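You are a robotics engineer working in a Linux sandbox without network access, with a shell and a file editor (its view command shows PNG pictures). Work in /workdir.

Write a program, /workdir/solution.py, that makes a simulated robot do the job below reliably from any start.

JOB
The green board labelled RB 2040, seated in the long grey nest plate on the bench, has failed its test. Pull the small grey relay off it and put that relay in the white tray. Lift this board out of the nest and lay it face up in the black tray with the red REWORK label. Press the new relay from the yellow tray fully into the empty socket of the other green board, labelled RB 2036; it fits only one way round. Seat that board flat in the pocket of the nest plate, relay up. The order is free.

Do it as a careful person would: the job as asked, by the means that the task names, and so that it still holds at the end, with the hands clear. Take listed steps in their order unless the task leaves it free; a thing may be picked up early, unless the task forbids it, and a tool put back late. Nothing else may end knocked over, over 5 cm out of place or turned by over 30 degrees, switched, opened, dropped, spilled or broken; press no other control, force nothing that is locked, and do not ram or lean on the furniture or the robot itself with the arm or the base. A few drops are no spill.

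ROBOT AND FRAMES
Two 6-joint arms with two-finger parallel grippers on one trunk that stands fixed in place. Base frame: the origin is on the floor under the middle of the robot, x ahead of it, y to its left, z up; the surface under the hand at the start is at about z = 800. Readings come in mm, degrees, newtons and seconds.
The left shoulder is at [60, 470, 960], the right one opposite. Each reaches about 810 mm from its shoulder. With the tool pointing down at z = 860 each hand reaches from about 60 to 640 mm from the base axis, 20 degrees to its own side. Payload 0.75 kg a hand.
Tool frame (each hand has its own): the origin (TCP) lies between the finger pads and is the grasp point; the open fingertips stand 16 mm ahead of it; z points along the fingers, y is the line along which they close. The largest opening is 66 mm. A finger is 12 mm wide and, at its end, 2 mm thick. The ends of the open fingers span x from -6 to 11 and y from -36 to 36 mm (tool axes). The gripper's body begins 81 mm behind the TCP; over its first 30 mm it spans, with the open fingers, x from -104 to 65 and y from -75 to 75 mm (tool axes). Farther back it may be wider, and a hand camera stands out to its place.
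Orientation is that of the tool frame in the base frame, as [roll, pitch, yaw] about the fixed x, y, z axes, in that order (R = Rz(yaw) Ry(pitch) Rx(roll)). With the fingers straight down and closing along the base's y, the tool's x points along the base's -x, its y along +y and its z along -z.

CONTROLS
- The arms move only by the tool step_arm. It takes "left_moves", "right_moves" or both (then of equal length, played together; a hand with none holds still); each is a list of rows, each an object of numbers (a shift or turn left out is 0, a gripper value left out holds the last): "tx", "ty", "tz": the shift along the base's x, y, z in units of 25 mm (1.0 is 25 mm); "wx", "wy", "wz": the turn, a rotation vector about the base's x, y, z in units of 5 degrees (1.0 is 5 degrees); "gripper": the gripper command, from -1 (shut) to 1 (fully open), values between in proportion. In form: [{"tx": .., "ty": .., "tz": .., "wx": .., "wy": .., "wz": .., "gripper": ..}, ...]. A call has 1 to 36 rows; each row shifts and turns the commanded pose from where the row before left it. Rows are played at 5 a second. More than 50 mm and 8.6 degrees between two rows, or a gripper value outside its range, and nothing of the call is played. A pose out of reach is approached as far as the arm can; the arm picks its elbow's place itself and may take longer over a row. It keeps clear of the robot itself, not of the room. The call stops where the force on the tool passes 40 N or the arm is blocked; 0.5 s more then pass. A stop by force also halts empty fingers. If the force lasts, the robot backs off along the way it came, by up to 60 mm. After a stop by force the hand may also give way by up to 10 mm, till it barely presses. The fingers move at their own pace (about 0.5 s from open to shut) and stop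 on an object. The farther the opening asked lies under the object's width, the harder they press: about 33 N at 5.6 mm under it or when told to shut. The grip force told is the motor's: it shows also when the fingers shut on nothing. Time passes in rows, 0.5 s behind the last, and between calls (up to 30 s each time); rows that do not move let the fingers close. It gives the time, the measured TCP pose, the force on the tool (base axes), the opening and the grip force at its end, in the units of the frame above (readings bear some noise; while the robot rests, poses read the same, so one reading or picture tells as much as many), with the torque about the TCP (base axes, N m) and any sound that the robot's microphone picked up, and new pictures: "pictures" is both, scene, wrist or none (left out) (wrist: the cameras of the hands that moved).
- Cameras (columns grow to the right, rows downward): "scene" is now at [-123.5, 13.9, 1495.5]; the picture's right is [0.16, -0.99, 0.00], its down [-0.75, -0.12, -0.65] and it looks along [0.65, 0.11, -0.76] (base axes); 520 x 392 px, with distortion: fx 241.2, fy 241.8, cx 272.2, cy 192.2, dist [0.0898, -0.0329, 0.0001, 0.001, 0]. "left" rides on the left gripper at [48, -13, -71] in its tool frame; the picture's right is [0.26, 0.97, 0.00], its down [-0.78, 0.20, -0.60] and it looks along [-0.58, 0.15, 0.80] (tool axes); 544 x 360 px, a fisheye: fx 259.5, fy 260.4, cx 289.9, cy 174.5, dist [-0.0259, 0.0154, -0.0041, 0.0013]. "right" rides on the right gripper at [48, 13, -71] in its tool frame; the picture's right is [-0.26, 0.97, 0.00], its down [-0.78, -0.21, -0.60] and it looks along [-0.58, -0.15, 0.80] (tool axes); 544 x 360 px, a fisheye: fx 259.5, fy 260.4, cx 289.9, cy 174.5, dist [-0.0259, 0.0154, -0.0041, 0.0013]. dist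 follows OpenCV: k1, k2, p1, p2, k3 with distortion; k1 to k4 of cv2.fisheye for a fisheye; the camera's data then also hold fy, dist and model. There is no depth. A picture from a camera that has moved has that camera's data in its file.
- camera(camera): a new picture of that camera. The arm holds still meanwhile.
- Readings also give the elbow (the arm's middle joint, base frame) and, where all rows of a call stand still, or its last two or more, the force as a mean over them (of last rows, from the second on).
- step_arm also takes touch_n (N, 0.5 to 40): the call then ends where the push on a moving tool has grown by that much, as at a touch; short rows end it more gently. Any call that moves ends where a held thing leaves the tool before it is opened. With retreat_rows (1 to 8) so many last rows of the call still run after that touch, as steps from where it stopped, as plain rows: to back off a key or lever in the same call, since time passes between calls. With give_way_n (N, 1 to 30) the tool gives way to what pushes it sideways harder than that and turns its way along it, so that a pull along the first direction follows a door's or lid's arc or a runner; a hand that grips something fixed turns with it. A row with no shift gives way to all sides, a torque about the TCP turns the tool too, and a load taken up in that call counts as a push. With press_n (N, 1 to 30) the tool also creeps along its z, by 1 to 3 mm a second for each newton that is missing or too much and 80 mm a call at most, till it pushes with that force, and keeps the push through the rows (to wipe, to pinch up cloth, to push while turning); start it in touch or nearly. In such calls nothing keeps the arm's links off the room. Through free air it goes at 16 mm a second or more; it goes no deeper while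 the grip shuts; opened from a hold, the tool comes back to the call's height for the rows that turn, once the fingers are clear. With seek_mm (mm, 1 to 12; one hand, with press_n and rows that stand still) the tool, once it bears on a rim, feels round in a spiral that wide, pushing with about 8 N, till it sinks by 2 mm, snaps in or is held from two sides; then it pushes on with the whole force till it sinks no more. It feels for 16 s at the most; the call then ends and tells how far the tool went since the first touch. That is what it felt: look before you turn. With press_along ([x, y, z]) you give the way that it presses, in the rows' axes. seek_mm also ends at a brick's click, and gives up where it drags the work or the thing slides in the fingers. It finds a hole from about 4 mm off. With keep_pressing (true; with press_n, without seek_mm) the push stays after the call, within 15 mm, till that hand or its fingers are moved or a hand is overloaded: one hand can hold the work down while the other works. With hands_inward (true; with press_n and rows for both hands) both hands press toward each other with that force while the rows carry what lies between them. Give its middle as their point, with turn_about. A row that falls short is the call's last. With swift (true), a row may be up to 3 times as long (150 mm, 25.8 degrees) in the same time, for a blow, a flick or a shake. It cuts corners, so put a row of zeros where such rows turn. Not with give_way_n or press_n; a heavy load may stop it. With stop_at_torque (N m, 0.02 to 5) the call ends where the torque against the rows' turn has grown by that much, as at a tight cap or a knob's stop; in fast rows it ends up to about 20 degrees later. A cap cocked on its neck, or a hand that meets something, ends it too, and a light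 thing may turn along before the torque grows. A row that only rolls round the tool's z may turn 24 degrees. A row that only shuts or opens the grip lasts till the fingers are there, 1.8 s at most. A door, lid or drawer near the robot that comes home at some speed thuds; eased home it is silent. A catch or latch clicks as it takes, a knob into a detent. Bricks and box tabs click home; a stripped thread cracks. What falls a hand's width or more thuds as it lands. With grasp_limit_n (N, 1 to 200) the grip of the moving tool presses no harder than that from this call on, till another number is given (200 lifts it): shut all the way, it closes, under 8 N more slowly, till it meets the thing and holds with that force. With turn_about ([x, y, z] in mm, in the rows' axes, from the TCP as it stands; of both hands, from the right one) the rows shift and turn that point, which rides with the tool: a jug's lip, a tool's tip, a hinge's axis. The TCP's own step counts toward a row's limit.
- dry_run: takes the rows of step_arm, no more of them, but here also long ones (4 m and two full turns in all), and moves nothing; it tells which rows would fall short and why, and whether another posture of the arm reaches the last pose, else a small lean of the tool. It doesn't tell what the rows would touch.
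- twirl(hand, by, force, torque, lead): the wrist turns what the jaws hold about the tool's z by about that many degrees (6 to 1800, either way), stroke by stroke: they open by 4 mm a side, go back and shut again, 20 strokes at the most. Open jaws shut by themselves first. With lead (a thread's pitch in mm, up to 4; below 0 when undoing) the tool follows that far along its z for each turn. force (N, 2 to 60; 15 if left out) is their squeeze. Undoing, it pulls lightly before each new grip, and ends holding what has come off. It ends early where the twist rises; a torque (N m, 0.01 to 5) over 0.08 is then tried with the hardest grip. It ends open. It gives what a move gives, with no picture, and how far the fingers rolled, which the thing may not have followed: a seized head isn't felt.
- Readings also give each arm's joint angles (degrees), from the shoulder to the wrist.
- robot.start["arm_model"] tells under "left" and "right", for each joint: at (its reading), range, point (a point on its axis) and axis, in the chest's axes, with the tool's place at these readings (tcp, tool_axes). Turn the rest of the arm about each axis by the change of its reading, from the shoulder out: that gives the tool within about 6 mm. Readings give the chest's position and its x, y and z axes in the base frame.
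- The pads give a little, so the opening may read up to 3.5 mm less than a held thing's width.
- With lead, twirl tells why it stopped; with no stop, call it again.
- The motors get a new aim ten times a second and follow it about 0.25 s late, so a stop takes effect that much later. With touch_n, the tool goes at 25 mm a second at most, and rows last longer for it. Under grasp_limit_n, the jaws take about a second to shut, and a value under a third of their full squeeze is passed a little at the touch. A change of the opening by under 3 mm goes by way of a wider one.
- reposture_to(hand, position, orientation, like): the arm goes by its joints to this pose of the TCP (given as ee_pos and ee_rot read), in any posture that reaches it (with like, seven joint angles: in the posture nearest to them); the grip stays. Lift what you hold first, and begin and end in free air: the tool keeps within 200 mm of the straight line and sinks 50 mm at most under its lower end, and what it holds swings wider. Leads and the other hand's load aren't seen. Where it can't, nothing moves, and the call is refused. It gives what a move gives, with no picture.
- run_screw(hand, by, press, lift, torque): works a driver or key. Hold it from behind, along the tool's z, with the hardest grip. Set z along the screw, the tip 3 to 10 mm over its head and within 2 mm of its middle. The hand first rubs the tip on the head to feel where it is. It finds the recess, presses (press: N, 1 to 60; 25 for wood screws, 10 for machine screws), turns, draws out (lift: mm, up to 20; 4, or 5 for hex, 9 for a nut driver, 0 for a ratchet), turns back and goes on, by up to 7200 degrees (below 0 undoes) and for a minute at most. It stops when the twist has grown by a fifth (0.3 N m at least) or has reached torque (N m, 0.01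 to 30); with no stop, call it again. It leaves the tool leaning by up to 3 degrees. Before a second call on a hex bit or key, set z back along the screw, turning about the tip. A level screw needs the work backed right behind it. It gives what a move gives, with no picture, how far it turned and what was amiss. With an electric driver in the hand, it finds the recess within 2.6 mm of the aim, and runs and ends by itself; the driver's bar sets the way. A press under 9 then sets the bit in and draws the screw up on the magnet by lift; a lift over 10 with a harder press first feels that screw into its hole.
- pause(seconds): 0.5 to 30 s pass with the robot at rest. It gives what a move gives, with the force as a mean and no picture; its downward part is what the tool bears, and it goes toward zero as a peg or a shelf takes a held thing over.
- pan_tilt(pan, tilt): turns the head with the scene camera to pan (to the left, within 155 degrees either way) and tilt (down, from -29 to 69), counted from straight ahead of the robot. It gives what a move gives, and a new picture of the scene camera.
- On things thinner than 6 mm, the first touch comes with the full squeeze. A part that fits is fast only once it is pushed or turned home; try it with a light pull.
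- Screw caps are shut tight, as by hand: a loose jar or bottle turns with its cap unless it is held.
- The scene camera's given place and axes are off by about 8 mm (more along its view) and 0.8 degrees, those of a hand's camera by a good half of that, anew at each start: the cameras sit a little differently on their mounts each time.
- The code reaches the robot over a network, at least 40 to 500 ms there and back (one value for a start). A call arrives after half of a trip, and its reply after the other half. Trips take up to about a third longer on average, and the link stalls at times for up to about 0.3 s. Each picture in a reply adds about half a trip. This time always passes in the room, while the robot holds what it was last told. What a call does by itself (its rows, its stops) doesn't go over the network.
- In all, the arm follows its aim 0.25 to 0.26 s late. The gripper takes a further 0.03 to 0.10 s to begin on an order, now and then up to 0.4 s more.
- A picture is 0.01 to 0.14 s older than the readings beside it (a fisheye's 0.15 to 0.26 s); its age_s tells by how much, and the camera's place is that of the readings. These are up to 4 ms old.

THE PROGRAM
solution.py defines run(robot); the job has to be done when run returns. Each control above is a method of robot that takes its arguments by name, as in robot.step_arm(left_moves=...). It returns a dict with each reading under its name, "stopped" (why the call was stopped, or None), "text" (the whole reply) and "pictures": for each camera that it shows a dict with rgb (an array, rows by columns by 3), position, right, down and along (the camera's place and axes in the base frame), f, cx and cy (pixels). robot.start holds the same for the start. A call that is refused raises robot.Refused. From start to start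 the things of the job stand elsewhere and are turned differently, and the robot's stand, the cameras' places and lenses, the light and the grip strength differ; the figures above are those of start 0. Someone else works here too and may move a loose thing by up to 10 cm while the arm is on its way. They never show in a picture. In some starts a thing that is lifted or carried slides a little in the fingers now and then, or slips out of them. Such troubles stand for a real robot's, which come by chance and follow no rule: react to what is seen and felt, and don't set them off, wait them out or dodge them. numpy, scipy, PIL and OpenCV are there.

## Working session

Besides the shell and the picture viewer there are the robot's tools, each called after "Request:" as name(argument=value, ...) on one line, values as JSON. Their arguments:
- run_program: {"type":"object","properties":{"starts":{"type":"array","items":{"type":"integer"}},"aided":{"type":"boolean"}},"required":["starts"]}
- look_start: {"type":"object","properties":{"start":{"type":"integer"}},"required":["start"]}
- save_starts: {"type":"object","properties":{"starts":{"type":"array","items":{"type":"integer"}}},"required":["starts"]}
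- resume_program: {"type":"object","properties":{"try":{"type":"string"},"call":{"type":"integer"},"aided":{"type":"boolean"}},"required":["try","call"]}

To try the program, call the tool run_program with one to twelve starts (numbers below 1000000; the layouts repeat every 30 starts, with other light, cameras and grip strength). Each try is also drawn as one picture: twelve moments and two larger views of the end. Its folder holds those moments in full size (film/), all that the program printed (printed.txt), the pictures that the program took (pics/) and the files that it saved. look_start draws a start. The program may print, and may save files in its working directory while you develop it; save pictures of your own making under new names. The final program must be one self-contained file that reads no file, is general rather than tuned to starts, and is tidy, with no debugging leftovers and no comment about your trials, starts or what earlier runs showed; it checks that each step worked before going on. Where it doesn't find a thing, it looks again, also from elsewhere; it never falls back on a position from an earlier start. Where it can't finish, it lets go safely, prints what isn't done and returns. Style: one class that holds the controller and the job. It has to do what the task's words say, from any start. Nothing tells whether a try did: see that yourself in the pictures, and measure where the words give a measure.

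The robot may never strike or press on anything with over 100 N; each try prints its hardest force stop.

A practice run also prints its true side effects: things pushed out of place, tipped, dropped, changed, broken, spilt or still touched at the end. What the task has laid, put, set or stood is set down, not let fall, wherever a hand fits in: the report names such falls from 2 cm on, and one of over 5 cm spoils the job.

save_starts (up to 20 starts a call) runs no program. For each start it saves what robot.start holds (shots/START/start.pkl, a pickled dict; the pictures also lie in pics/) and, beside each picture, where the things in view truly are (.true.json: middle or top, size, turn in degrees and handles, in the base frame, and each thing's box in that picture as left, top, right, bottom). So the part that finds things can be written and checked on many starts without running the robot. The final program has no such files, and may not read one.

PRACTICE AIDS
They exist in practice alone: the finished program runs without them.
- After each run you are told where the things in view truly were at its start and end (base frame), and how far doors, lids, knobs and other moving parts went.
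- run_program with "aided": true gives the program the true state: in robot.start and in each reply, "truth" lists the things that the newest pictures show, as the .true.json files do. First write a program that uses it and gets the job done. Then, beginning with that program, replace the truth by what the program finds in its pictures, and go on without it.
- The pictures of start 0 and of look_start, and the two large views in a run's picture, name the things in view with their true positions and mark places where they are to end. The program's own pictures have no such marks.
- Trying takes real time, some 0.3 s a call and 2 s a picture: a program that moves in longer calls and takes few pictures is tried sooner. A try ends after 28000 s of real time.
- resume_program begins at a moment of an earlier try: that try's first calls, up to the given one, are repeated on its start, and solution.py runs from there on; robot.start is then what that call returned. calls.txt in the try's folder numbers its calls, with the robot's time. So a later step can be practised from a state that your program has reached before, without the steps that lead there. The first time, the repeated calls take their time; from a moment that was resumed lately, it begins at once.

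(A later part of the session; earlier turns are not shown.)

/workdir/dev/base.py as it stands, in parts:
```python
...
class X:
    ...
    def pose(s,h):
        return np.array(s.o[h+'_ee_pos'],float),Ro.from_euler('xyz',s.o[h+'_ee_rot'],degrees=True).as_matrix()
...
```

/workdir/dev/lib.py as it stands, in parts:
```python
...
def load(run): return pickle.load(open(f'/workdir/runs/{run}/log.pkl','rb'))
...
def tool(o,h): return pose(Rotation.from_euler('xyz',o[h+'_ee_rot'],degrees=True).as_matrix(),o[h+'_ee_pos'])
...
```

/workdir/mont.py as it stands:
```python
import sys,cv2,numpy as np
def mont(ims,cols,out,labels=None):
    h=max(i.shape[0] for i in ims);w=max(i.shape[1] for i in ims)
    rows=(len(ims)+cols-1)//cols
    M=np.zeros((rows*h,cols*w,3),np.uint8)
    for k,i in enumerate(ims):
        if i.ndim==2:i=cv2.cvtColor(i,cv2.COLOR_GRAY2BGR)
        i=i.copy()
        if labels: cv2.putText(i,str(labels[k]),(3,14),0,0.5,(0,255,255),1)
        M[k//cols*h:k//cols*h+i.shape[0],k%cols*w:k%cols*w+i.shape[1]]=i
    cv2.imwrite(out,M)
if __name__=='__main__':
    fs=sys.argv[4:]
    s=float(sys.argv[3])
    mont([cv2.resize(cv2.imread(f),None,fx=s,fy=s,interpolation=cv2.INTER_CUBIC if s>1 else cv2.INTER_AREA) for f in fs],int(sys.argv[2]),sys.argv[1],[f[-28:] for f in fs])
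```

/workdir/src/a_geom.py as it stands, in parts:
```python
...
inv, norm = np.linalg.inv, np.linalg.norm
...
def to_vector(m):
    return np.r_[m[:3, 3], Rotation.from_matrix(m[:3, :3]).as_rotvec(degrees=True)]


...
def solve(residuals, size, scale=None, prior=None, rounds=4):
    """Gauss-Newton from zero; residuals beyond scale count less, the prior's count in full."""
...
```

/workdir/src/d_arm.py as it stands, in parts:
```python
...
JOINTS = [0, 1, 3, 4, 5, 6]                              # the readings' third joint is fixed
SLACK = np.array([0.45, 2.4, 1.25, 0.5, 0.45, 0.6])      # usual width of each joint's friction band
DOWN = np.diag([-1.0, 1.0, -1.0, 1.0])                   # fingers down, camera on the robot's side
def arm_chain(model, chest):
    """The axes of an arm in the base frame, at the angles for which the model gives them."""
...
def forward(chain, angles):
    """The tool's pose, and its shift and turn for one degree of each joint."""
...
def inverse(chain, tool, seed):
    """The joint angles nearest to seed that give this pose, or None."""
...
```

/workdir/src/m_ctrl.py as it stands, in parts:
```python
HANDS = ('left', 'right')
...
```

View /workdir/view/a.png

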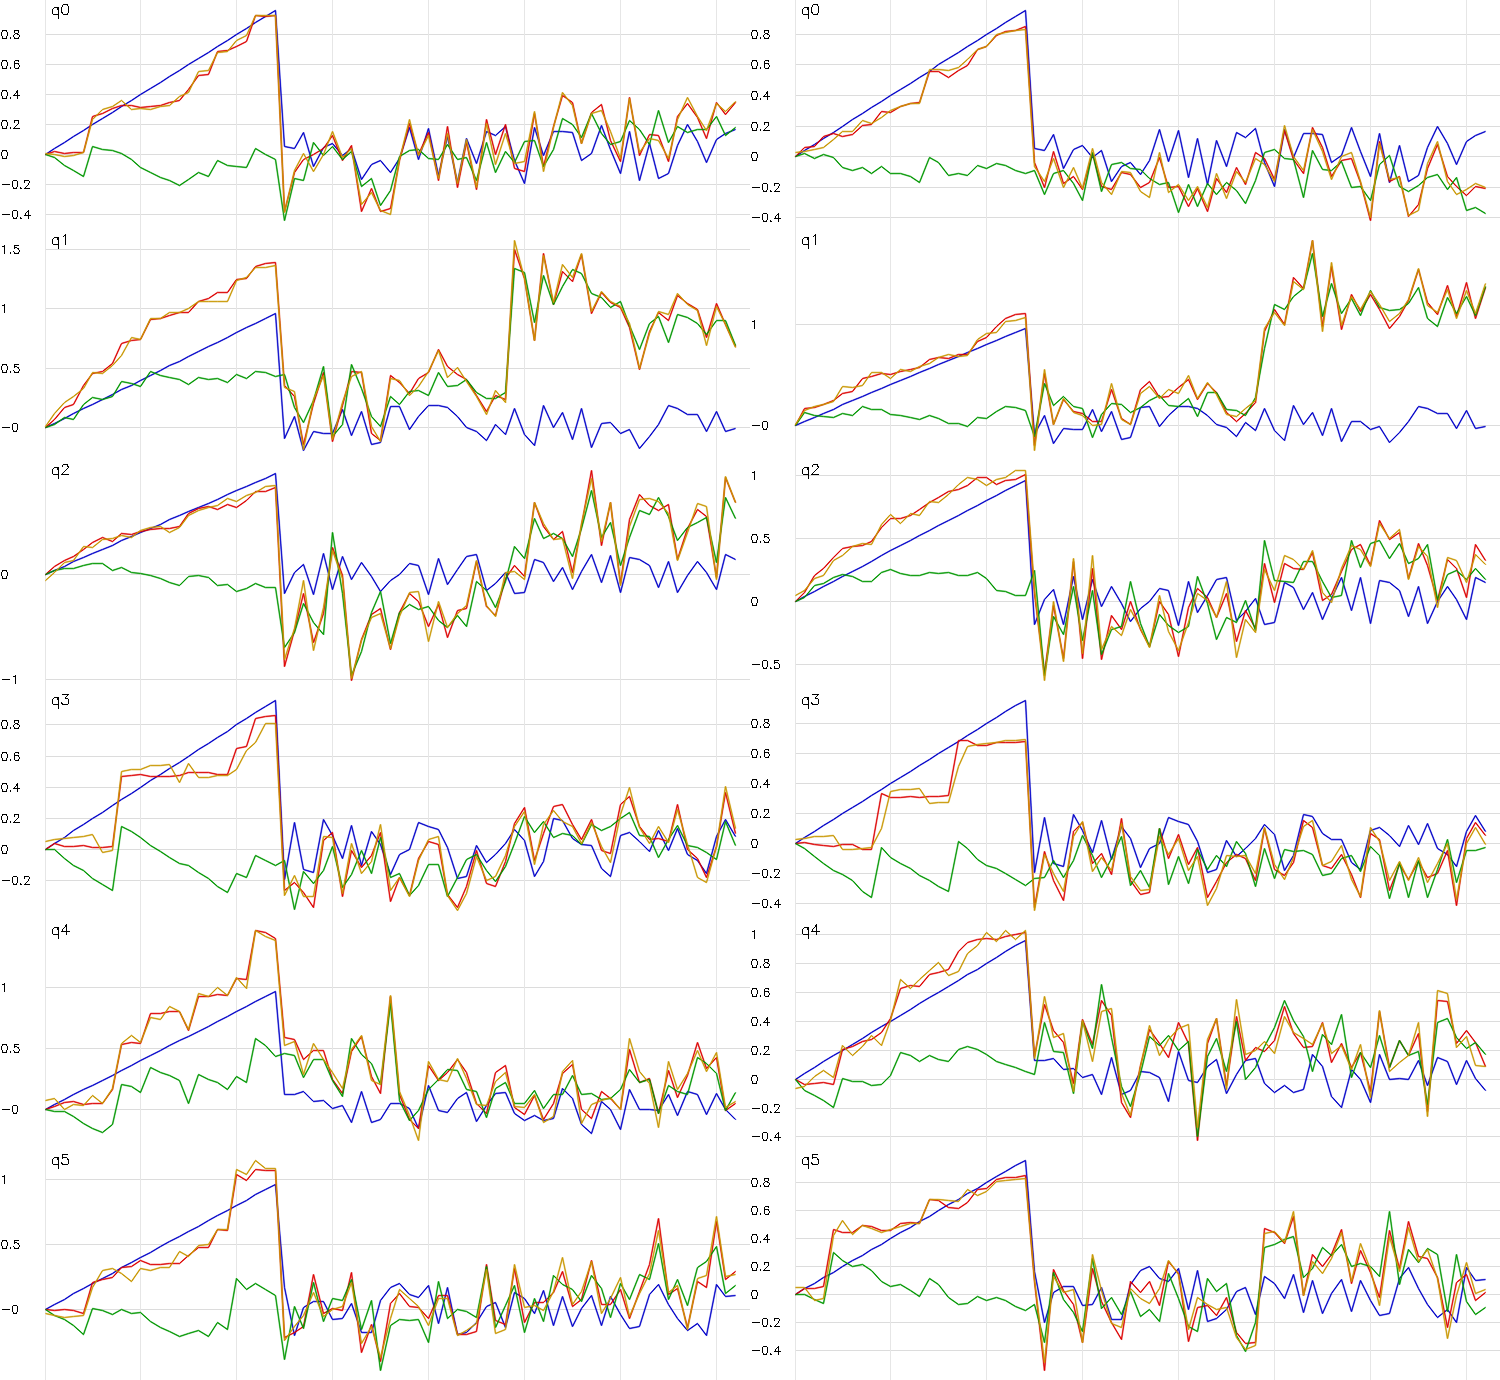

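```bash
cd /workdir/dev && cat base.py | head -50; cat > t_bias.py <<'EOF'
from lib import *
for run in ['005_start0','005_start3','005_start5','005_start8','005_start9','005_start16']:
    L=load(run)
    for h in HANDS:
        c=arm_chain(L[0]['arm_model'][h],np.array([0,0,960.]));R=[];last=None
        for o in L[1:]:
            if h+'_joint angles' not in o or 'cmd' not in o: continue
            q=np.array(o[h+'_joint angles'])[JOINTS];q=inverse(c,tool(o,h),q);u=inverse(c,pose(o['cmd'][h][1],o['cmd'][h][0]),q)
            if u is None or q is None or o.get('stopped'): last=None;continue
            if last is not None and abs(u-last).max()>3:
                R.append(np.c_[q-u,u-last,forward(c,q)[1][2]/8])
            last=u
        R=np.array(R)
        if len(R)<8: continue
        print(run,h,len(R))
        for k in range(6):
            e,d,g=R[:,k].T;ok=abs(d)>SLACK[k]*1.5;s=np.sign(d);A=np.c_[s*0+1,g-g.mean(),-s,-s*(abs(g)-abs(g).mean())][ok]
            if ok.sum()<7:continue
            p=np.linalg.solve(A.T@A+.01*np.eye(4),A.T@e[ok]);print('  ',k,ok.sum(),p,'g %.2f %.2f'%(g.mean(),g.std()),'res %.2f'%np.std(e[ok]-A@p))
EOF
python t_bias.py
```

```text
import numpy as np, cv2, pickle, time
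from scipy.spatial.transform import Rotation as Ro
np.set_printoptions(precision=2,suppress=True,linewidth=200)
def down(yaw,pitch=0,roll=0):
    return Ro.from_euler('z',yaw,degrees=True).as_matrix()@np.diag([-1.,1,-1])@Ro.from_euler('yx',[pitch,roll],degrees=True).as_matrix()
class X:
    def __init__(s,robot):
        s.r=robot; s.o=robot.start; s.log=[]; s.truth={}
        s.cmd={h:s.pose(h) for h in('left','right')}
        s.note(robot.start,'start')
    def note(s,o,tag):
        s.o=o
        for t in o.get('truth',[]) or []:
            s.truth.setdefault(t['name'],[])
        d=dict(o); d['tag']=tag; d['cmd']=pickle.loads(pickle.dumps(s.cmd)); s.log.append(d)
    def save(s): pickle.dump(s.log,open('log.pkl','wb'))
    def pose(s,h):
        return np.array(s.o[h+'_ee_pos'],float),Ro.from_euler('xyz',s.o[h+'_ee_rot'],degrees=True).as_matrix()
    def thing(s,name,f=None):
        for d in s.log[::-1]:
            tr=d.get('truth') or []
            if isinstance(tr,dict): tr=tr['things']
            for t in tr:
                if t['name']==name and (f is None or f(t)): return t
    def move(s,h,p=None,R=None,g=None,step=40,astep=8,hold=1,tag='',**kw):
        p0,R0=s.cmd[h]
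        p=p0 if p is None else np.array(p,float); R=R0 if R is None else R
        w=Ro.from_matrix(R@R0.T).as_rotvec(degrees=True); d=p-p0
        n=int(max(1,np.ceil(np.linalg.norm(d)/step),np.ceil(np.linalg.norm(w)/astep)))
        row=dict(zip(('tx','ty','tz','wx','wy','wz'),[float(v) for v in list(d/n/25)+list(w/n/5)]))
        if g is not None: row['gripper']=float(g/33-1)
        rows=[row]*n+[{'tx':0.0}]*hold
        s.cmd[h]=(p,R)
        while rows:
            k=dict(kw)
            if len(rows)>36: k.pop('pictures',None)
            o=s.r.step_arm(**{h+'_moves':rows[:36]},**k); rows=rows[36:]
            s.note(o,tag)
        q,Q=s.pose(h)
        print(tag,h,'t',o['t'],'cmd',p,'err',q-p,Ro.from_matrix(Q@R.T).as_rotvec(degrees=True),'F',o[h+'_wrist_force'],'gap',o[h+'_finger_gap'],o[h+'_gripper_force'],o['stopped'])
        return o
    def cam(s,h,tag=''):
        o=s.r.camera(camera=h); 
        d=dict(s.o); d.update(o); s.note(d,tag); return o
005_start0 left 21
   0 19 [0.03 0.   0.02 0.  ] g 0.00 0.00 res 0.28
   1 17 [ 0.47 -0.99  1.03  0.9 ] g -0.91 0.29 res 0.51
   2 20 [ 0.71 -3.58  0.54  2.56] g -0.62 0.09 res 0.55
   3 19 [ 0.37  0.33  0.13 -2.45] g 0.01 0.06 res 0.52
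   4 21 [-0.3   2.81  0.61  3.44] g -0.01 0.06 res 0.48
   5 21 [-0.33 -0.   -0.04  0.  ] g -0.00 0.00 res 0.41
005_start3 left 21
   0 19 [-0.27  0.    0.15  0.  ] g 0.00 0.00 res 0.32
   1 18 [ 0.63 -1.42  0.94  0.76] g -1.04 0.24 res 0.41
   2 20 [ 0.26 -0.69  0.27  0.32] g -0.67 0.13 res 0.79
   3 20 [0.91 1.17 0.02 0.81] g 0.01 0.05 res 0.80
   4 21 [0.12 1.21 0.39 3.61] g -0.05 0.13 res 0.72
   5 21 [-0.66 -0.02  0.16 -0.02] g -0.00 0.00 res 0.73
005_start3 right 12
   0 12 [-0.26  0.    0.06  0.  ] g 0.00 0.00 res 0.22
   1 7 [ 0.16 -1.12  1.36  0.06] g -1.24 0.19 res 0.24
   2 10 [ 0.97 -2.76  0.68 -5.21] g -0.81 0.07 res 0.39
   3 11 [ 1.65  1.9  -0.16  0.62] g -0.01 0.04 res 0.83
   4 12 [-0.18 -0.11 -0.01  2.57] g -0.19 0.09 res 0.54
   5 11 [-1.39 -0.04 -0.15  0.01] g 0.00 0.00 res 0.94
005_start5 left 21
   0 21 [-0.57  0.    0.16  0.  ] g 0.00 0.00 res 0.29
   1 17 [ 0.15 -0.68  0.92  0.01] g -1.05 0.26 res 0.62
   2 20 [ 0.15 -2.25  0.85  0.49] g -0.72 0.15 res 0.64
   3 20 [ 2.17  3.04  1.06 -9.89] g -0.00 0.05 res 1.76
   4 21 [0.63 1.16 0.53 2.15] g -0.12 0.15 res 0.94
   5 21 [-2.21 -0.09  0.67 -0.01] g 0.00 0.00 res 2.09
005_start5 right 12
   0 11 [-0.55  0.    0.08  0.  ] g 0.00 0.00 res 0.25
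   1 7 [ 0.34 -0.96  1.32  0.92] g -1.28 0.20 res 0.22
   2 11 [ 0.19  0.07  0.43 -2.95] g -0.84 0.08 res 0.77
   3 11 [ 2.84  3.07  1.19 -3.12] g 0.00 0.04 res 1.35
   4 10 [ 1.17 -4.54 -0.05  2.61] g -0.21 0.10 res 1.10
   5 12 [-2.66 -0.1   0.14  0.04] g 0.00 0.00 res 1.87
005_start8 left 16
   0 16 [1.18 0.   0.13 0.  ] g 0.00 0.00 res 1.38
   1 11 [ 3.17  6.57 -0.35  7.73] g -1.14 0.26 res 2.33
   2 15 [ -0.72 -16.8   -0.77   5.73] g -0.68 0.15 res 2.61
   3 15 [-1.23  9.9   0.44  6.95] g -0.02 0.07 res 2.16
   4 15 [-0.72  7.24  0.34 -4.2 ] g -0.04 0.15 res 3.35
   5 16 [12.01  0.47 -1.63  0.18] g -0.00 0.00 res 9.85
005_start8 right 8
   0 8 [0.55 0.   0.92 0.  ] g 0.00 0.00 res 1.18
   2 7 [  5.59 -15.54  -1.74   4.16] g -0.70 0.04 res 1.66
   3 7 [  1.17  42.3    1.96 -11.26] g 0.00 0.03 res 2.23
   4 8 [-4.39 29.53  0.37  3.23] g -0.06 0.04 res 2.27
   5 8 [-11.16  -0.02  -2.12  -0.  ] g 0.00 0.00 res 6.53
005_start9 left 21
   0 19 [-0.44  0.    0.21  0.  ] g 0.00 0.00 res 0.27
   1 19 [ 0.53 -1.19  1.06  0.89] g -1.01 0.24 res 0.46
   2 21 [ 0.05 -2.81  0.42  0.68] g -0.68 0.10 res 0.68
   3 18 [ 0.75 -0.8   0.24 -1.96] g 0.03 0.05 res 0.55
   4 21 [ 0.65  4.21  0.49 -1.61] g -0.06 0.09 res 0.83
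   5 21 [-0.79 -0.02 -0.11 -0.01] g -0.00 0.00 res 0.64
005_start9 right 8
   0 7 [-0.1   0.   -0.24  0.  ] g 0.00 0.00 res 0.45
   2 7 [ 2.93 -7.35  0.92  3.96] g -0.76 0.07 res 1.51
   4 8 [-1.57  6.33  0.7   1.71] g -0.14 0.09 res 1.77
   5 8 [-3.63 -0.02 -1.08 -0.02] g -0.00 0.00 res 2.00
005_start16 left 21
   0 19 [-0.28  0.    0.1   0.  ] g 0.00 0.00 res 0.42
   1 19 [ 0.25 -1.08  0.94  1.56] g -0.98 0.31 res 0.31
   2 20 [ 0.56 -1.71  0.71  2.35] g -0.67 0.13 res 0.58
   3 19 [ 0.81  4.75  0.12 -4.5 ] g -0.01 0.05 res 0.96
   4 21 [0.18 1.28 0.68 5.06] g -0.07 0.12 res 0.82
   5 21 [-0.77 -0.01  0.05 -0.  ] g 0.00 0.00 res 1.15
005_start16 right 12
   0 10 [-0.38  0.    0.05  0.  ] g 0.00 0.00 res 0.29
   1 8 [-0.21 -0.74  1.38  1.06] g -1.25 0.20 res 0.19
   2 11 [ 1.27 -2.92  0.78 -1.59] g -0.80 0.07 res 0.88
   3 11 [  3.38  17.39   1.73 -18.49] g 0.01 0.03 res 5.91
   4 12 [-0.27  0.75  0.34  6.54] g -0.18 0.09 res 1.02
   5 12 [-2.9   0.02  1.66  0.01] g -0.00 0.00 res 5.94
```

```bash
cd /workdir/dev && cat > t_bias2.py <<'EOF'
from lib import *
for run in ['005_start3','005_start5']:
    L=load(run)
    for h in HANDS:
        print(run,h,L[0][h+'_ee_pos'],L[0][h+'_ee_rot'],L[0][h+'_joint angles']);last=None
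        c=arm_chain(L[0]['arm_model'][h],np.array([0,0,960.]))
        for o in L[1:]:
            C=pose(o['cmd'][h][1],o['cmd'][h][0])
            if last is not None and abs(C-last).max()<1e-6: continue
            last=C;T=tool(o,h);print('  ',T[:3,3]-C[:3,3],to_vector(inv(C)@T)[3:],np.array(o[h+'_joint angles'])[JOINTS],o['stopped'],[k for k in o if 'short' in k], 'short' in o['text'])
print(L[5]['text'])
EOF
python t_bias2.py
```

```text
005_start3 left [317.9, 156.5, 1021.0] [179.4, -0.5, -180.0] [50.5, 9.8, 0.0, 85.0, 0.0, 86.0, 50.5]
   [-0.3 -0.1  0. ] [ 0.1 -0.  -0. ] [50.5  9.8 85.   0.1 86.  50.5] None [] False
   [-1.9  2.1  1.5] [-0.2  0.1 -0.1] [48.6 24.2 80.8  0.  75.2 48.7] None [] False
   [-2.87  1.57 -2.16] [ 1.5   0.01 -0.27] [ 41.5  40.1  57.3  11.4  64.  -44.2] None [] False
   [ -1.38   3.15 -22.13] [ 3.5   0.58 -0.28] [ 45.7  36.2  75.1  -0.9  39.9 -60.4] None [] False
   [-1.84  0.75 -1.53] [1.52 0.35 0.64] [ 45.1  51.5  38.5  -0.9  77.8 -33.2] None [] False
   [ -0.8    1.64 -22.24] [-1.27  1.32 -0.07] [45.4 36.8 60.   3.4 65.3 47.3] None [] False
   [ -1.5    0.28 -20.64] [ 2.06  1.89 -0.45] [ 44.4  32.7  70.6   7.1  55.2 -26. ] None [] False
   [-2.29  1.13 -2.26] [0.55 0.23 0.42] [44.3 36.3 63.1  4.7 59.  18.6] None [] False
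   [ -0.38   1.77 -19.61] [ 1.32  1.97 -0.66] [ 44.6  30.1  79.2   3.6  46.4 -12.7] None [] False
   [ -2.09   1.61 -11.99] [0.58 1.25 0.02] [43.8 30.1 88.5 16.8 27.   0.1] None [] False
   [  0.19   2.   -18.35] [-0.97  0.73  0.07] [48.1 23.8 93.  -8.1 29.9 60.4] None [] False
   [-2.7   3.17 -2.82] [ 0.08 -0.07 -0.07] [42.8 35.7 62.7  5.  63.5 46.7] None [] False
   [ 0.9 -5.2 -2.8] [ 0.3  0.3 -0. ] [ 32.6  -5.5 108.5   0.5  77.2  32.5] None [] False
   [-2.7   2.98  1.15] [ 1.71 -0.16 -0.27] [ 64.   14.5 100.2 -17.9  77.2 -43. ] None [] False
   [ 0.19 -0.59  4.36] [ 0.71 -0.41  0.16] [48.2 17.1 99.6  0.9 70.  -0.7] None [] False
   [-1.32  3.78  1.65] [ 1.38 -0.02 -0.33] [ 59.9  19.7  95.6 -13.3  77.2  -4.2] None [] False
   [-2.16  0.28 -6.93] [ 0.74  1.37 -0.65] [ 38.8  15.4 105.8  20.   65.5 -11.6] None [] False
   [-0.51  2.5  -3.7 ] [ 0.51  1.18 -0.24] [ 41.   -1.8 121.3  15.9  48.    2.4] None [] False
   [-2.53  1.61  1.18] [ 0.13 -0.95  0.38] [52.1 29.3 75.2 -5.1 95.8 97.3] None [] False
   [ -0.88   2.35 -10.06] [ 2.31  1.26 -0.22] [ 57.6  27.3  83.4  -9.   87.5 -32.7] None [] False
   [-3.66  1.25 -7.72] [-0.97  0.69  0.24] [45.6 21.6 99.3  5.6 73.4 49. ] None [] False
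   [-1.2 -0.8 -5.1] [ 0.1  1.4 -0.2] [ 23.8 -11.2 105.3   0.7  87.2  23.8] None [] False
005_start3 right [277.6, -83.8, 1078.2] [-179.4, -0.3, -179.9] [60.6, 18.1, 0.0, 62.1, 0.1, 100.5, 60.5]
   [4.1 1.7 2.1] [-0.2  1.   0. ] [ 23.6 -10.6 103.3   0.6  88.2  23.5] None [] False
   [-3.6 -4.2  2.2] [-0.4  0.  -0.1] [51.3 28.8 73.2  0.3 77.8 51.1] None [] False
   [-3.59 -0.62 -0.01] [-0.29  0.39 -0.15] [49.8 28.6 88.9 -5.4 20.4 50.8] None [] False
   [ -5.5   -3.14 -24.51] [-0.18  2.69  0.53] [46.9 28.2 88.8 13.7 25.9  2.1] None [] False
   [-4.63 -2.62  0.43] [-1.45  0.28 -0.  ] [ 45.7  30.5  76.7   6.5  41.8 -15.7] None [] False
   [-1.7  -2.7   6.85] [-0.99  0.07 -0.15] [ 51.4  33.4  80.4 -16.6  30.9  24.4] None [] False
   [-5.28 -2.66  2.21] [-1.2   0.64 -0.15] [49.7 34.5 76.5 -5.4 38.1  6.1] None [] False
   [-2.43 -4.95  0.93] [-1.13  0.55 -0.04] [ 50.2  39.   68.  -11.1  43.3  20.9] None [] False
   [ -6.19  -1.88 -28.18] [-0.52  2.92 -0.29] [49.7 37.9 67.6 -3.  47.2 14.2] None [] False
   [ -4.87  -2.53 -18.84] [-1.11  2.42  0.04] [46.3 37.4 77.5 10.2 32.8 -3.4] None [] False
   [-2.33 -5.17 -0.44] [-0.15 -0.01 -0.07] [ 52.   40.2  66.1 -12.1  46.7  64.6] None [] False
   [ -3.46  -1.3  -16.09] [0.82 1.36 0.33] [46.4 23.4 91.6  7.7 29.4 35.4] None [] False
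   [3.5 1.1 1.6] [-0.6  0.6  0. ] [ 23.4 -11.1 103.9   0.8  87.6  23.3] None [] False
005_start5 left [268.6, 109.6, 1065.8] [179.3, -0.4, 179.9] [59.9, 11.9, 0.0, 73.5, 0.1, 95.4, 59.8]
   [ 0.  -0.1  0.2] [ 0.1  0.  -0. ] [59.9 11.9 73.5  0.1 95.4 59.8] None [] False
   [-6.5  3.9  0.8] [ 0.1  0.2 -0.3] [45.  31.6 68.7  0.2 79.8 45.2] None [] False
   [-1.91 -1.04  4.9 ] [ 1.59 -0.62  0.11] [ 41.3  27.9  95.2  26.6   8.9 -87.3] None [] False
   [-3.66  3.88 -2.64] [1.2  0.63 0.45] [ 42.2  36.7  73.5   5.1  31.2 -10.7] None [] False
   [ -0.72   2.09 -18.05] [ 1.08  2.38 -0.07] [ 38.7  28.2  87.8  17.6  26.8 -17.5] None [] False
   [ -0.08   4.03 -17.61] [0.75 2.34 0.12] [42.8 27.8 90.3  4.5 19.4  4. ] None [] False
   [ -4.25   3.27 -20.81] [-0.44  1.99  0.14] [42.  27.7 90.4 -1.5 20.9 37.8] None [] False
   [-1.73  5.4  -1.64] [0.02 0.06 0.01] [ 45.1  31.1  82.5 -15.   26.7  72.8] None [] False
   [ -2.29   4.78 -11.74] [-0.54  0.47  0.11] [ 48.8  31.2  74.9 -14.1  42.3  62.2] None [] False
   [ -1.75   2.59 -18.71] [2.37 1.93 0.17] [ 46.2  28.   88.6 -17.4  25.4 -11. ] None [] False
   [-2.54  3.32 -4.57] [ 1.72  0.11 -0.27] [ 40.6  39.   74.   12.8  27.5 -56.5] None [] False
   [  1.12   4.19 -18.25] [2.49 1.8  0.05] [ 44.2  24.6  96.6 -17.   15.8 -16.3] None [] False
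   [ 2.2 -2.  -1.4] [0.1 0.4 0.3] [ 32.1  -5.5 108.2   0.3  77.6  31.6] None [] False
   [-1.27  5.02  3.45] [ 1.51  0.39 -0.22] [ 64.5   7.9 105.7 -13.5  68.6  -7.3] None [] False
   [-2.56  3.03  3.86] [ 1.36  0.01 -0.11] [ 50.1  19.9  95.4   4.5  78.3 -47.6] None [] False
   [-2.31  2.54 -3.3 ] [ 2.38  0.3  -0.3 ] [ 45.5  19.9  86.7   9.8  84.6 -68.5] None [] False
   [ 0.46  2.19 -3.66] [2.5  1.   0.15] [ 42.6   9.8 114.9  18.6  55.9 -53.9] None [] False
   [-1.44  3.96  3.43] [ 1.01 -0.06  0.08] [ 46.5  11.8 107.3  11.6  63.6   6.7] None [] False
   [ 0.92  2.08 -0.46] [1.24 1.29 0.07] [ 61.   -9.2 129.2 -11.9  40.4   6.1] None [] False
   [-1.74  2.91  3.3 ] [0.62 0.04 0.65] [56.8 22.  88.1 -6.1 84.2 30.2] None [] False
   [ 1.1   0.95 -3.12] [0.71 1.65 0.05] [ 65.8   5.7 113.5 -19.2  60.4  24.8] None [] False
   [-0.2  1.8 -6.1] [ 0.1  1.2 -0. ] [ 23.3 -11.4 105.7   0.6  86.8  23.2] None [] False
005_start5 right [279.6, -76.1, 1080.5] [-179.5, -0.3, -179.9] [60.8, 20.1, 0.0, 58.6, 0.0, 102.0, 60.7]
   [-0.4 -2.7  2. ] [-0.2  0.8 -0.2] [ 23.2 -11.8 104.5   0.5  88.   22.9] None [] False
   [-0.4 -3.4  2.6] [-0.5  0.1 -0.1] [46.1 35.6 61.5  0.4 82.7 45.9] None [] False
   [-1.9  -1.33  4.22] [-1.45 -0.08 -0.03] [ 47.5  37.6  74.9 -16.2  30.1 -17.2] None [] False
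   [ -3.03  -2.49 -20.25] [-0.39  2.06  0.07] [43.9 29.5 83.3 10.  29.5  5.5] None [] False
   [-3.69 -2.09  0.67] [-1.92 -0.01  0.41] [ 41.4  30.8  79.   13.8  32.8 -61. ] None [] False
   [-1.32 -4.58  2.2 ] [-1.83 -0.21 -0.14] [ 45.5  32.5  76.1  -0.4  34.3 -54.3] None [] False
   [ -0.9   -4.97 -19.95] [-2.38  2.01 -0.58] [ 46.   30.2  85.3 -10.   23.2 -16.7] None [] False
   [-3.59 -3.51 -0.07] [-0.21  0.04 -0.44] [42.7 40.6 67.7  6.2 35.2 49.3] None [] False
   [ -5.47  -4.09 -22.53] [-3.73  1.04  0.43] [ 40.2  40.6  68.   12.9  40.6 -64.1] None [] False
   [-0.49 -5.93 -8.64] [-0.07  0.78 -0.12] [ 48.   39.6  68.9 -12.6  36.9  42.6] None [] False
   [ -2.58  -3.52 -22.09] [-3.99  0.61  0.23] [ 41.5  37.1  76.9   8.6  27.8 -70.9] None [] False
   [-1.   -6.35  1.45] [-2.32 -0.2  -0.36] [ 47.4  40.1  72.5 -16.1  28.1 -36.4] None [] False
   [ 2.6 -1.6  1.7] [-0.5  0.5 -0.3] [ 23.  -11.5 104.3   0.7  87.5  22.7] None [] False
t: 9.1
left_ee_pos: [415.5, 113.0, 931.1]
left_ee_rot: [-179.6, -0.2, -179.7]
left_wrist_force: [-10.2, 10.2, -0.4]
left_mean force: [-10.92, 10.22, -1.37]
left_wrist_torque: [0.07, -0.05, 0.02]
left_finger_gap: 39.8
left_gripper_force: 0.0
left_joint angles: [45.0, 31.7, 0.0, 68.5, 0.5, 79.7, 45.1]
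left_elbow: [208.5, 323.8, 1187.0]
right_ee_pos: [329.1, -353.1, 1051.7]
right_ee_rot: [179.8, -0.8, -179.9]
right_wrist_force: [9.1, 5.5, 2.3]
right_mean force: [9.07, 4.85, 2.9]
right_wrist_torque: [-0.16, 0.24, -0.02]
right_finger_gap: 66.0
right_gripper_force: 0.1
right_joint angles: [23.1, -12.0, 0.0, 104.7, 0.5, 87.9, 22.9]
right_elbow: [55.5, -474.1, 1268.5]
left joints allow a turn about the tool's z of: [220.0, -130.0]
chest position: [-0.0, -0.2, 960.0]
chest axes: [[1.0, 0.0, 0.0], [0.0, 1.0, 0.0], [0.0, 0.0, 1.0]]
head pan, tilt: [3.5, 51.7]
```

```bash
cd /workdir/dev && cat > t_bias.py <<'EOF'
from lib import *
for run in ['005_start0','005_start3','005_start5','005_start8','005_start9','005_start16']:
    L=load(run)
    for h in HANDS:
        c=arm_chain(L[0]['arm_model'][h],np.array([0,0,960.]));R=[];last=None
        T0=tool(L[0],h);fix=T0[:3,:3].T@DOWN[:3,:3]
        for o in L[1:]:
            if o.get('stopped'): break
            q=np.array(o[h+'_joint angles'])[JOINTS];q=inverse(c,tool(o,h),q);u=inverse(c,pose(o['cmd'][h][1]@fix,o['cmd'][h][0]),q)
            if u is None or q is None : last=None;continue
            if last is not None and abs(u-last).max()>3:
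                Jm=forward(c,q)[1];R.append(np.c_[q-u,u-last,Jm[2]/8,inv(Jm)[:,:3]])
            last=u
        R=np.array(R)
        if len(R)<8: continue
        A=[];b=[];K=[]
        for r in R:
            for k in range(6):
                e,d,g=r[k,:3]
                if abs(d)<SLACK[k]*1.5: continue
                a=np.zeros(21);a[k]=-g;a[6+k]=-np.sign(d);a[12+k]=-np.sign(d)*abs(g)*(k==1);a[18:]=r[k,3:];A.append(a);b.append(e);K.append(k)
        A,b,K=map(np.array,(A,b,K));p=np.linalg.solve(A.T@A+1e-3*np.eye(21),A.T@b)
        print(run,h,len(R),'sag',p[1:5],'half',p[6:12],p[13].round(2),'off',p[18:],'res',np.array([(b-A@p)[K==k].std() for k in range(6)]),T0[:3,3])
EOF
python t_bias.py
```

```text
005_start0 left 21 sag [ 1.13  0.4  -1.57 -0.69] half [0.07 0.05 0.43 0.17 0.44 0.13] 1.0 off [-0.88  0.84  1.42] res [0.24 0.5  0.49 0.35 0.33 0.28] [ 299.6  292.1 1136.5]
005_start3 left 21 sag [ 0.57  1.36 -0.95 -0.49] half [ 0.13 -0.2   0.42  0.12  0.24  0.24] 1.11 off [ 2.73 -0.73  2.78] res [0.22 0.23 0.42 0.32 0.38 0.34] [ 317.9  156.5 1021. ]
005_start3 right 12 sag [1.06 0.24 3.54 0.61] half [0.27 0.09 0.5  0.03 0.1  0.15] 0.97 off [ 1.17 -4.34  5.98] res [0.17 0.18 0.26 0.56 0.34 0.63] [ 277.6  -83.8 1078.2]
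005_start5 left 21 sag [ 0.72  1.05 -1.62 -0.78] half [0.19 0.71 0.78 0.4  0.45 0.4 ] 0.19 off [4.02 2.82 7.42] res [0.18 0.62 0.47 0.52 0.38 0.66] [ 268.6  109.6 1065.8]
005_start5 right 12 sag [ 0.28  1.9  -1.17 -0.15] half [ 0.19 -1.89  0.36  0.31 -0.04  0.16] 2.42 off [ 8.6  -4.75  5.92] res [0.17 0.23 0.58 0.71 0.75 0.86] [ 279.6  -76.1 1080.5]
005_start8 left 18 sag [  0.31   1.07 -14.94   0.81] half [-0.52  1.14  0.46  0.6   0.59 -1.87] -0.11 off [-31.82 -28.17 -13.24] res [ 0.87  2.56  3.12  3.36  3.19 10.24] [ 347.1   71.6 1020.3]
005_start8 right 8 sag [ -2.18   6.71 -83.87 -54.22] half [-0.   -7.89 -2.31  1.85  0.26 -2.61] 6.22 off [ 23.47 -30.03  -0.67] res [2.43 1.61 1.97 1.3  2.36 6.38] [ 356.1 -268.  1101.5]
005_start9 left 21 sag [ 1.15  0.4  -2.12 -0.63] half [0.19 0.18 0.44 0.21 0.24 0.08] 0.92 off [1.46 1.84 6.29] res [0.14 0.27 0.3  0.26 0.32 0.32] [ 320.4  150.9 1021.1]
005_start9 right 8 sag [ 1.12  0.53 20.74 -7.81] half [ 0.59 -3.43 -0.06 -0.07  0.73 -0.77] 3.88 off [  2.79 -12.78   5.77] res [0.72 0.19 1.34 1.78 1.4  2.05] [ 280.9  -72.3 1079.7]
005_start16 left 21 sag [ 1.2  -0.17 -3.86  1.19] half [ 0.16 -0.31  0.46  0.14  0.37  0.05] 1.21 off [-0.38  3.51  3.52] res [0.27 0.29 0.3  0.45 0.37 0.54] [ 308.8  175.4 1090.7]
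005_start16 right 12 sag [ 0.16  1.56 -4.13  0.48] half [ 0.38 -1.7   0.44  0.18  0.1   0.05] 2.29 off [ 6.58 -5.59  2.12] res [0.33 0.11 0.36 0.62 0.49 0.66] [ 280.8  -72.7 1076.3]
```

```bash
cd /workdir/dev && cat > t_txt.py <<'EOF'
from lib import *
import re
seen=set()
for run in sys.argv[1:]:
    L=load(run)
    for i,o in enumerate(L):
        for l in o.get('text','').split('\n'):
            k=re.sub(r'[-\d.]+','#',l)
            if k not in seen and not l.startswith('truth'): seen.add(k);print(run,i,l[:300], '|',o.get('stopped'))
print([k for k in L[5]])
EOF
python t_txt.py 005_start8 005_start9 005_start16 007_start4 | tail -n +14
```

```text
005_start8 0 right_finger_gap: 66.0 | None
005_start8 0 right_gripper_force: 0.1 | None
005_start8 0 right_joint angles: [34.3, 0.7, 0.0, 81.3, 0.0, 98.6, 34.2] | None
005_start8 0 right_elbow: [113.0, -436.3, 1259.0] | None
005_start8 0 chest position: [-0.0, 0.1, 959.8] | None
005_start8 0 chest axes: [[1.0, 0.0, 0.0], [0.0, 1.0, 0.0], [0.0, 0.0, 1.0]] | None
005_start8 0 head pan, tilt: [-14.5, 58.6] | None
005_start8 1 right joints allow a turn about the tool's z of: [150.0, -190.0] | None
005_start8 2 left joints allow a turn about the tool's z of: [230.0, -110.0] | None
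005_start8 3 left_mean force: [-16.77, 27.39, -6.09] | None
005_start8 3 right_mean force: [10.06, 5.26, 3.86] | None
005_start8 4 taken | None
005_start8 28 left hand out of reach, approached as far as the arm can: row 2 (row 2: the arm is stretched; short by 5.0 mm and 4.0 degrees) | None
005_start8 63 right hand out of reach, approached as far as the arm can: row 6 (row 6: the arm is stretched; short by 5.0 mm and 6.0 degrees) | None
['stopped', 'text', 'taken', 'truth', 'pictures', 'fn', 'kw', 'stack', 'state']
```

```bash
cd /workdir/dev && python - <<'EOF'
from lib import *
L=load('005_start8')
for i,o in enumerate(L):
    if o.get('stopped') or 'out of reach' in o['text']: print(i,repr(o['stopped']),[k for k in o if 'reach' in k],o['left_joint angles'],o['left_wrist_force'],o['right_joint angles'],o['right_wrist_force'])
print(L[28]['text'][:1500]); print(L[4]['taken'])
print({k:v for k,v in L[4]['pictures']['left'].items() if k!='rgb'})
EOF
cd .. ; ls runs/005_start9/film; python mont.py view/m.png 2 1 runs/005_start9/film/*03* runs/005_start9/film/*08* runs/005_start9/film/*10* runs/005_start3/film/*09*
```

```text
28 None ['left hand out of reach, approached as far as the arm can'] [53.1, 66.5, 0.0, 13.2, 0.6, 71.5, 7.4] [-3.7, 4.7, 1.3] [24.1, -11.5, 0.0, 104.9, 0.0, 87.0, 24.2] [2.7, 1.4, -0.3]
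63 None ['right hand out of reach, approached as far as the arm can'] [28.2, -11.6, 0.0, 108.6, -3.2, 82.4, 46.2] [4.6, -2.3, -2.8] [39.5, 62.0, 0.0, 13.7, -0.2, 106.9, 20.4] [-6.6, -5.3, 1.6]
t: 40.2
left_ee_pos: [472.7, -83.7, 904.1]
left_ee_rot: [-175.3, 28.6, 135.5]
left_wrist_force: [-3.7, 4.7, 1.3]
left_wrist_torque: [-0.19, -0.31, 0.05]
left_finger_gap: 65.8
left_gripper_force: 0.0
left_joint angles: [53.1, 66.5, 0.0, 13.2, 0.6, 71.5, 7.4]
left_elbow: [237.7, 230.6, 1026.1]
left hand out of reach, approached as far as the arm can: row 2 (row 2: the arm is stretched; short by 5.0 mm and 4.0 degrees)
right_ee_pos: [330.6, -349.1, 1048.5]
right_ee_rot: [-179.8, -0.3, 179.8]
right_wrist_force: [2.7, 1.4, -0.3]
right_wrist_torque: [0.03, 0.07, -0.01]
right_finger_gap: 66.0
right_gripper_force: 0.0
right_joint angles: [24.1, -11.5, 0.0, 104.9, 0.0, 87.0, 24.2]
right_elbow: [59.2, -468.7, 1264.8]
left joints allow a turn about the tool's z of: [180.0, -160.0]
chest position: [-0.0, 0.1, 959.8]
chest axes: [[1.0, 0.0, 0.0], [0.0, 1.0, 0.0], [0.0, 0.0, 1.0]]
head pan, tilt: [-14.5, 58.6]

{'position': array([ 319.8,  -21.3, 1006.2]), 'right': array([-0.26,  0.97, -0.  ]), 'down': array([0.77, 0.21, 0.6 ]), 'along': array([ 0.58,  0.15, -0.8 ]), 'f': 259.5, 'cx': 289.9, 'cy': 174.5, 'fy': 260.4, 'dist': array([-0.03,  0.02, -0.  ,  0.  ]), 'model': 'fisheye', 'age_s': 0.209}
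00_0s.png
01_11s.png
02_25s.png
03_38s.png
04_48s.png
05_63s.png
06_68s.png
07_82s.png
08_97s.png
09_111s.png
10_124s.png
11_131s.png
```

View /workdir/view/m.png

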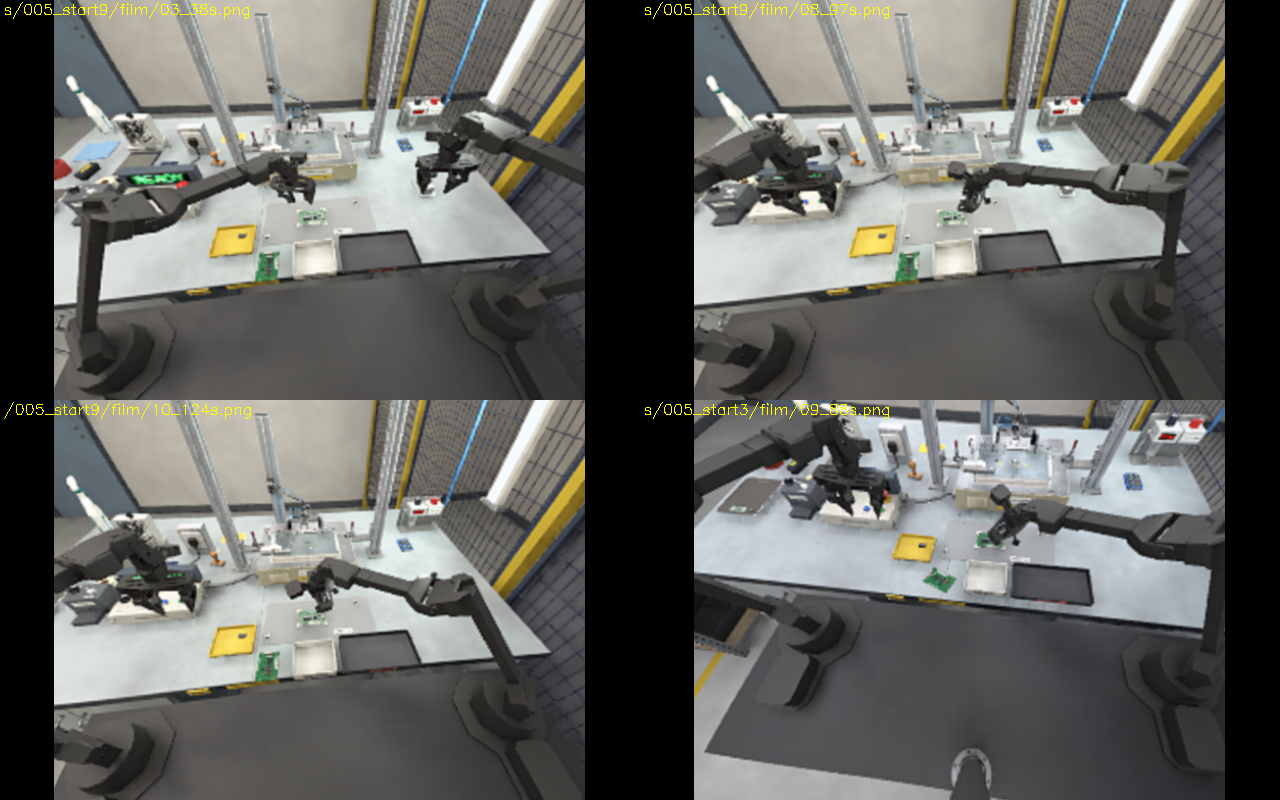

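```bash
cd /workdir/dev && python - <<'EOF'
from lib import *
for s in (0,7):
  o=pickle.load(open(f'../shots/{s}/start.pkl','rb'))
  for h in HANDS:
    c=arm_chain(o['arm_model'][h],np.array([0,0,960.]))
    if s==0 and h=='left': print(o['arm_model'][h])
    T,Jm=forward(c,np.zeros(6));print(h,np.round(T[:3],4).tolist());print(np.round(Jm[3:].T,4).tolist(),c['wrist'],c['shoulder'],norm(c['points'][2]-c['points'][1]),norm(c['points'][4]-c['points'][2]))
print(np.array([pickle.load(open(f'../shots/{s}/start.pkl','rb'))['chest position'] for s in range(20)]).T)
print(np.array([pickle.load(open(f'../shots/{s}/start.pkl','rb'))['arm_model']['left']['point'][1] for s in range(20)]).T)
for h in HANDS:
  print(np.array([pickle.load(open(f'../shots/{s}/start.pkl','rb'))[h+'_ee_pos'] for s in range(20)]).T.round(0))
  print(np.array([pickle.load(open(f'../shots/{s}/start.pkl','rb'))[h+'_ee_rot'] for s in range(20)]).T)
EOF
```

```text
{'at': [36.61, -9.65, 0.0, 86.08, 0.0, 103.97, 36.51], 'range': [[-175.0, 175.0], [-104.0, 70.0], [0.0, 0.0], [2.0, 178.0], [-175.0, 175.0], [-105.0, 126.0], [-175.0, 175.0]], 'point': [[60.0, 470.0, -48.0], [60.0, 470.0, 0.0], [60.0, 470.0, 0.0], [66.8, 465.0, 305.7], [222.8, 349.0, 352.7], [300.8, 291.0, 376.1], [300.3, 291.5, 271.4]], 'axis': [[0.0, 0.0, -1.0], [0.5964, 0.8027, 0.0], [0.0, 0.0, 0.0], [0.5964, 0.8027, 0.0], [-0.7803, 0.5798, -0.2346], [0.5964, 0.8027, 0.0001], [0.0056, -0.0043, 1.0]], 'slides': [False, False, False, False, False, False, False], 'tcp': [299.8, 291.9, 176.4], 'tool_axes': [[-1.0, 0.0011, 0.0048], [0.0011, 1.0, 0.0043], [-0.0048, 0.0043, -1.0]]}
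left [[1.0, 0.0006, -0.0007, 119.494], [-0.0006, 1.0, -0.0, 470.0083], [0.0007, 0.0, 1.0, 1759.6443]]
[[0.0, 0.0, -1.0], [0.0, 1.0, 0.0], [0.0, 1.0, 0.0], [-0.0, 0.0, -1.0], [-0.0001, 1.0, 0.0], [-0.0001, 0.0, -1.0]] [  -0.04   -0.04 -199.7 ] [ 60. 470. 960.] 305.8164972659258 299.98026601761654
right [[1.0, -0.0011, -0.0009, 119.3858], [0.0011, 1.0, -0.0001, -470.0312], [0.0009, 0.0001, 1.0, 1759.7341]]
[[0.0, 0.0, 1.0], [-0.0001, 1.0, 0.0], [-0.0001, 1.0, -0.0], [-0.0, 0.0, 1.0], [-0.0002, 1.0, 0.0], [-0.0001, -0.0001, 1.0]] [  -0.05    0.   -199.73] [  60. -470.  960.] 305.8640220751698 299.99076652457154
left [[1.0, 0.0007, -0.0008, 119.4103], [-0.0007, 1.0, -0.0001, 469.9621], [0.0008, 0.0001, 1.0, 1759.5934]]
[[0.0, 0.0, -1.0], [0.0, 1.0, 0.0], [0.0, 1.0, -0.0], [0.0, 0.0, -1.0], [0.0, 1.0, 0.0], [0.0, 0.0001, -1.0]] [  -0.04   -0.02 -199.71] [ 60. 470. 960.] 305.80408761166024 299.93772687009545
right [[1.0, -0.0007, -0.0008, 119.4403], [0.0007, 1.0, -0.0, -470.0646], [0.0008, 0.0, 1.0, 1759.7406]]
[[0.0, 0.0, 1.0], [-0.0, 1.0, 0.0], [-0.0, 1.0, -0.0], [-0.0001, 0.0, 1.0], [0.0, 1.0, 0.0], [-0.0, -0.0, 1.0]] [  -0.06    0.04 -199.72] [  60. -470.  960.] 305.85460598133875 300.01363302356776
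[[  0.    0.1   0.1   0.2  -0.   -0.    0.   -0.1  -0.    0.2   0.    0.    0.3  -0.    0.1  -0.1  -0.1  -0.    0.    0.1]
 [  0.    0.3  -0.3  -0.   -0.   -0.2  -0.1  -0.    0.1  -0.1   0.2  -0.   -0.1   0.    0.1  -0.2  -0.1  -0.    0.   -0. ]
 [960.  960.1 959.9 959.9 960.1 960.  960.2 960.1 959.8 960.  960.  960.  960.  959.9 960.  960.1 960.  959.9 960.1 960.1]]
[[ 60.  60.  60.  60.  60.  60.  60.  60.  60.  60.  60.  60.  60.  60.  60.  60.  60.  60.  60.  60.]
 [470. 470. 470. 470. 470. 470. 470. 470. 470. 470. 470. 470. 470. 470. 470. 470. 470. 470. 470. 470.]
 [  0.   0.   0.   0.   0.   0.   0.   0.   0.   0.   0.   0.   0.   0.   0.   0.   0.   0.   0.   0.]]
[[ 300.  360.  302.  318.  356.  269.  345.  341.  347.  320.  340.  344.  325.  400.  364.  353.  309.  349.  390.  290.]
 [ 292.  301.  291.  156.  472.  110.  407.  376.   72.  151.  340.   85.  264.  399.  328.   27.  175.   56.  387.   -4.]
 [1136. 1059. 1133. 1021. 1069. 1066. 1120. 1055. 1020. 1021. 1126. 1020. 1091. 1074. 1071. 1018. 1091. 1020. 1051. 1048.]]
[[ 179.8  179.7  179.6  179.4  180.   179.3  179.9  179.9  179.3  179.4  179.8  179.3  179.6  179.9  179.8  179.2  179.5  179.4  179.8  179.3]
 [  -0.3   -0.6   -0.3   -0.5   -0.6   -0.4   -0.5   -0.6   -0.4   -0.4   -0.5   -0.3   -0.4   -0.5   -0.6   -0.5   -0.2   -0.4   -0.6   -0.4]
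 [ 180.   179.9 -180.  -180.  -179.9  179.9  180.   179.9 -180.   180.   179.9  180.   179.9  179.9 -180.   179.9 -180.   180.   179.9  179.9]]
[[ 396.  281.  290.  278.  290.  280.  289.  290.  356.  281.  401.  379.  353.  290.  290.  338.  281.  301.  290.  315.]
 [-607.  -73.   13.  -84.   -0.  -76.   19.    7. -268.  -72. -593. -297.  -28.   -1.  -16. -305.  -73. -188.  -10. -275.]
 [1009. 1090. 1018. 1078. 1043. 1080. 1019. 1019. 1102. 1080. 1005. 1074. 1019. 1019. 1043. 1086. 1076. 1128. 1074. 1143.]]
[[ 179.2 -179.4 -179.2 -179.4 -179.3 -179.5 -179.3 -179.3 -179.7 -179.4  179.3 -179.9 -179.3 -179.4 -179.3 -179.7 -179.3 -179.5 -179.6 -179.7]
 [  -1.9   -0.3   -0.4   -0.3   -0.5   -0.3   -0.3   -0.4   -0.4   -0.2   -2.    -0.5   -0.4   -0.3   -0.4   -0.4   -0.3   -0.3   -0.2   -0.4]
 [ 180.  -180.  -179.9 -179.9 -179.9 -179.9 -179.8 -179.9 -179.9 -180.   179.8 -180.  -179.9 -179.8 -179.9 -179.8 -179.9 -179.9 -180.  -179.9]]
```

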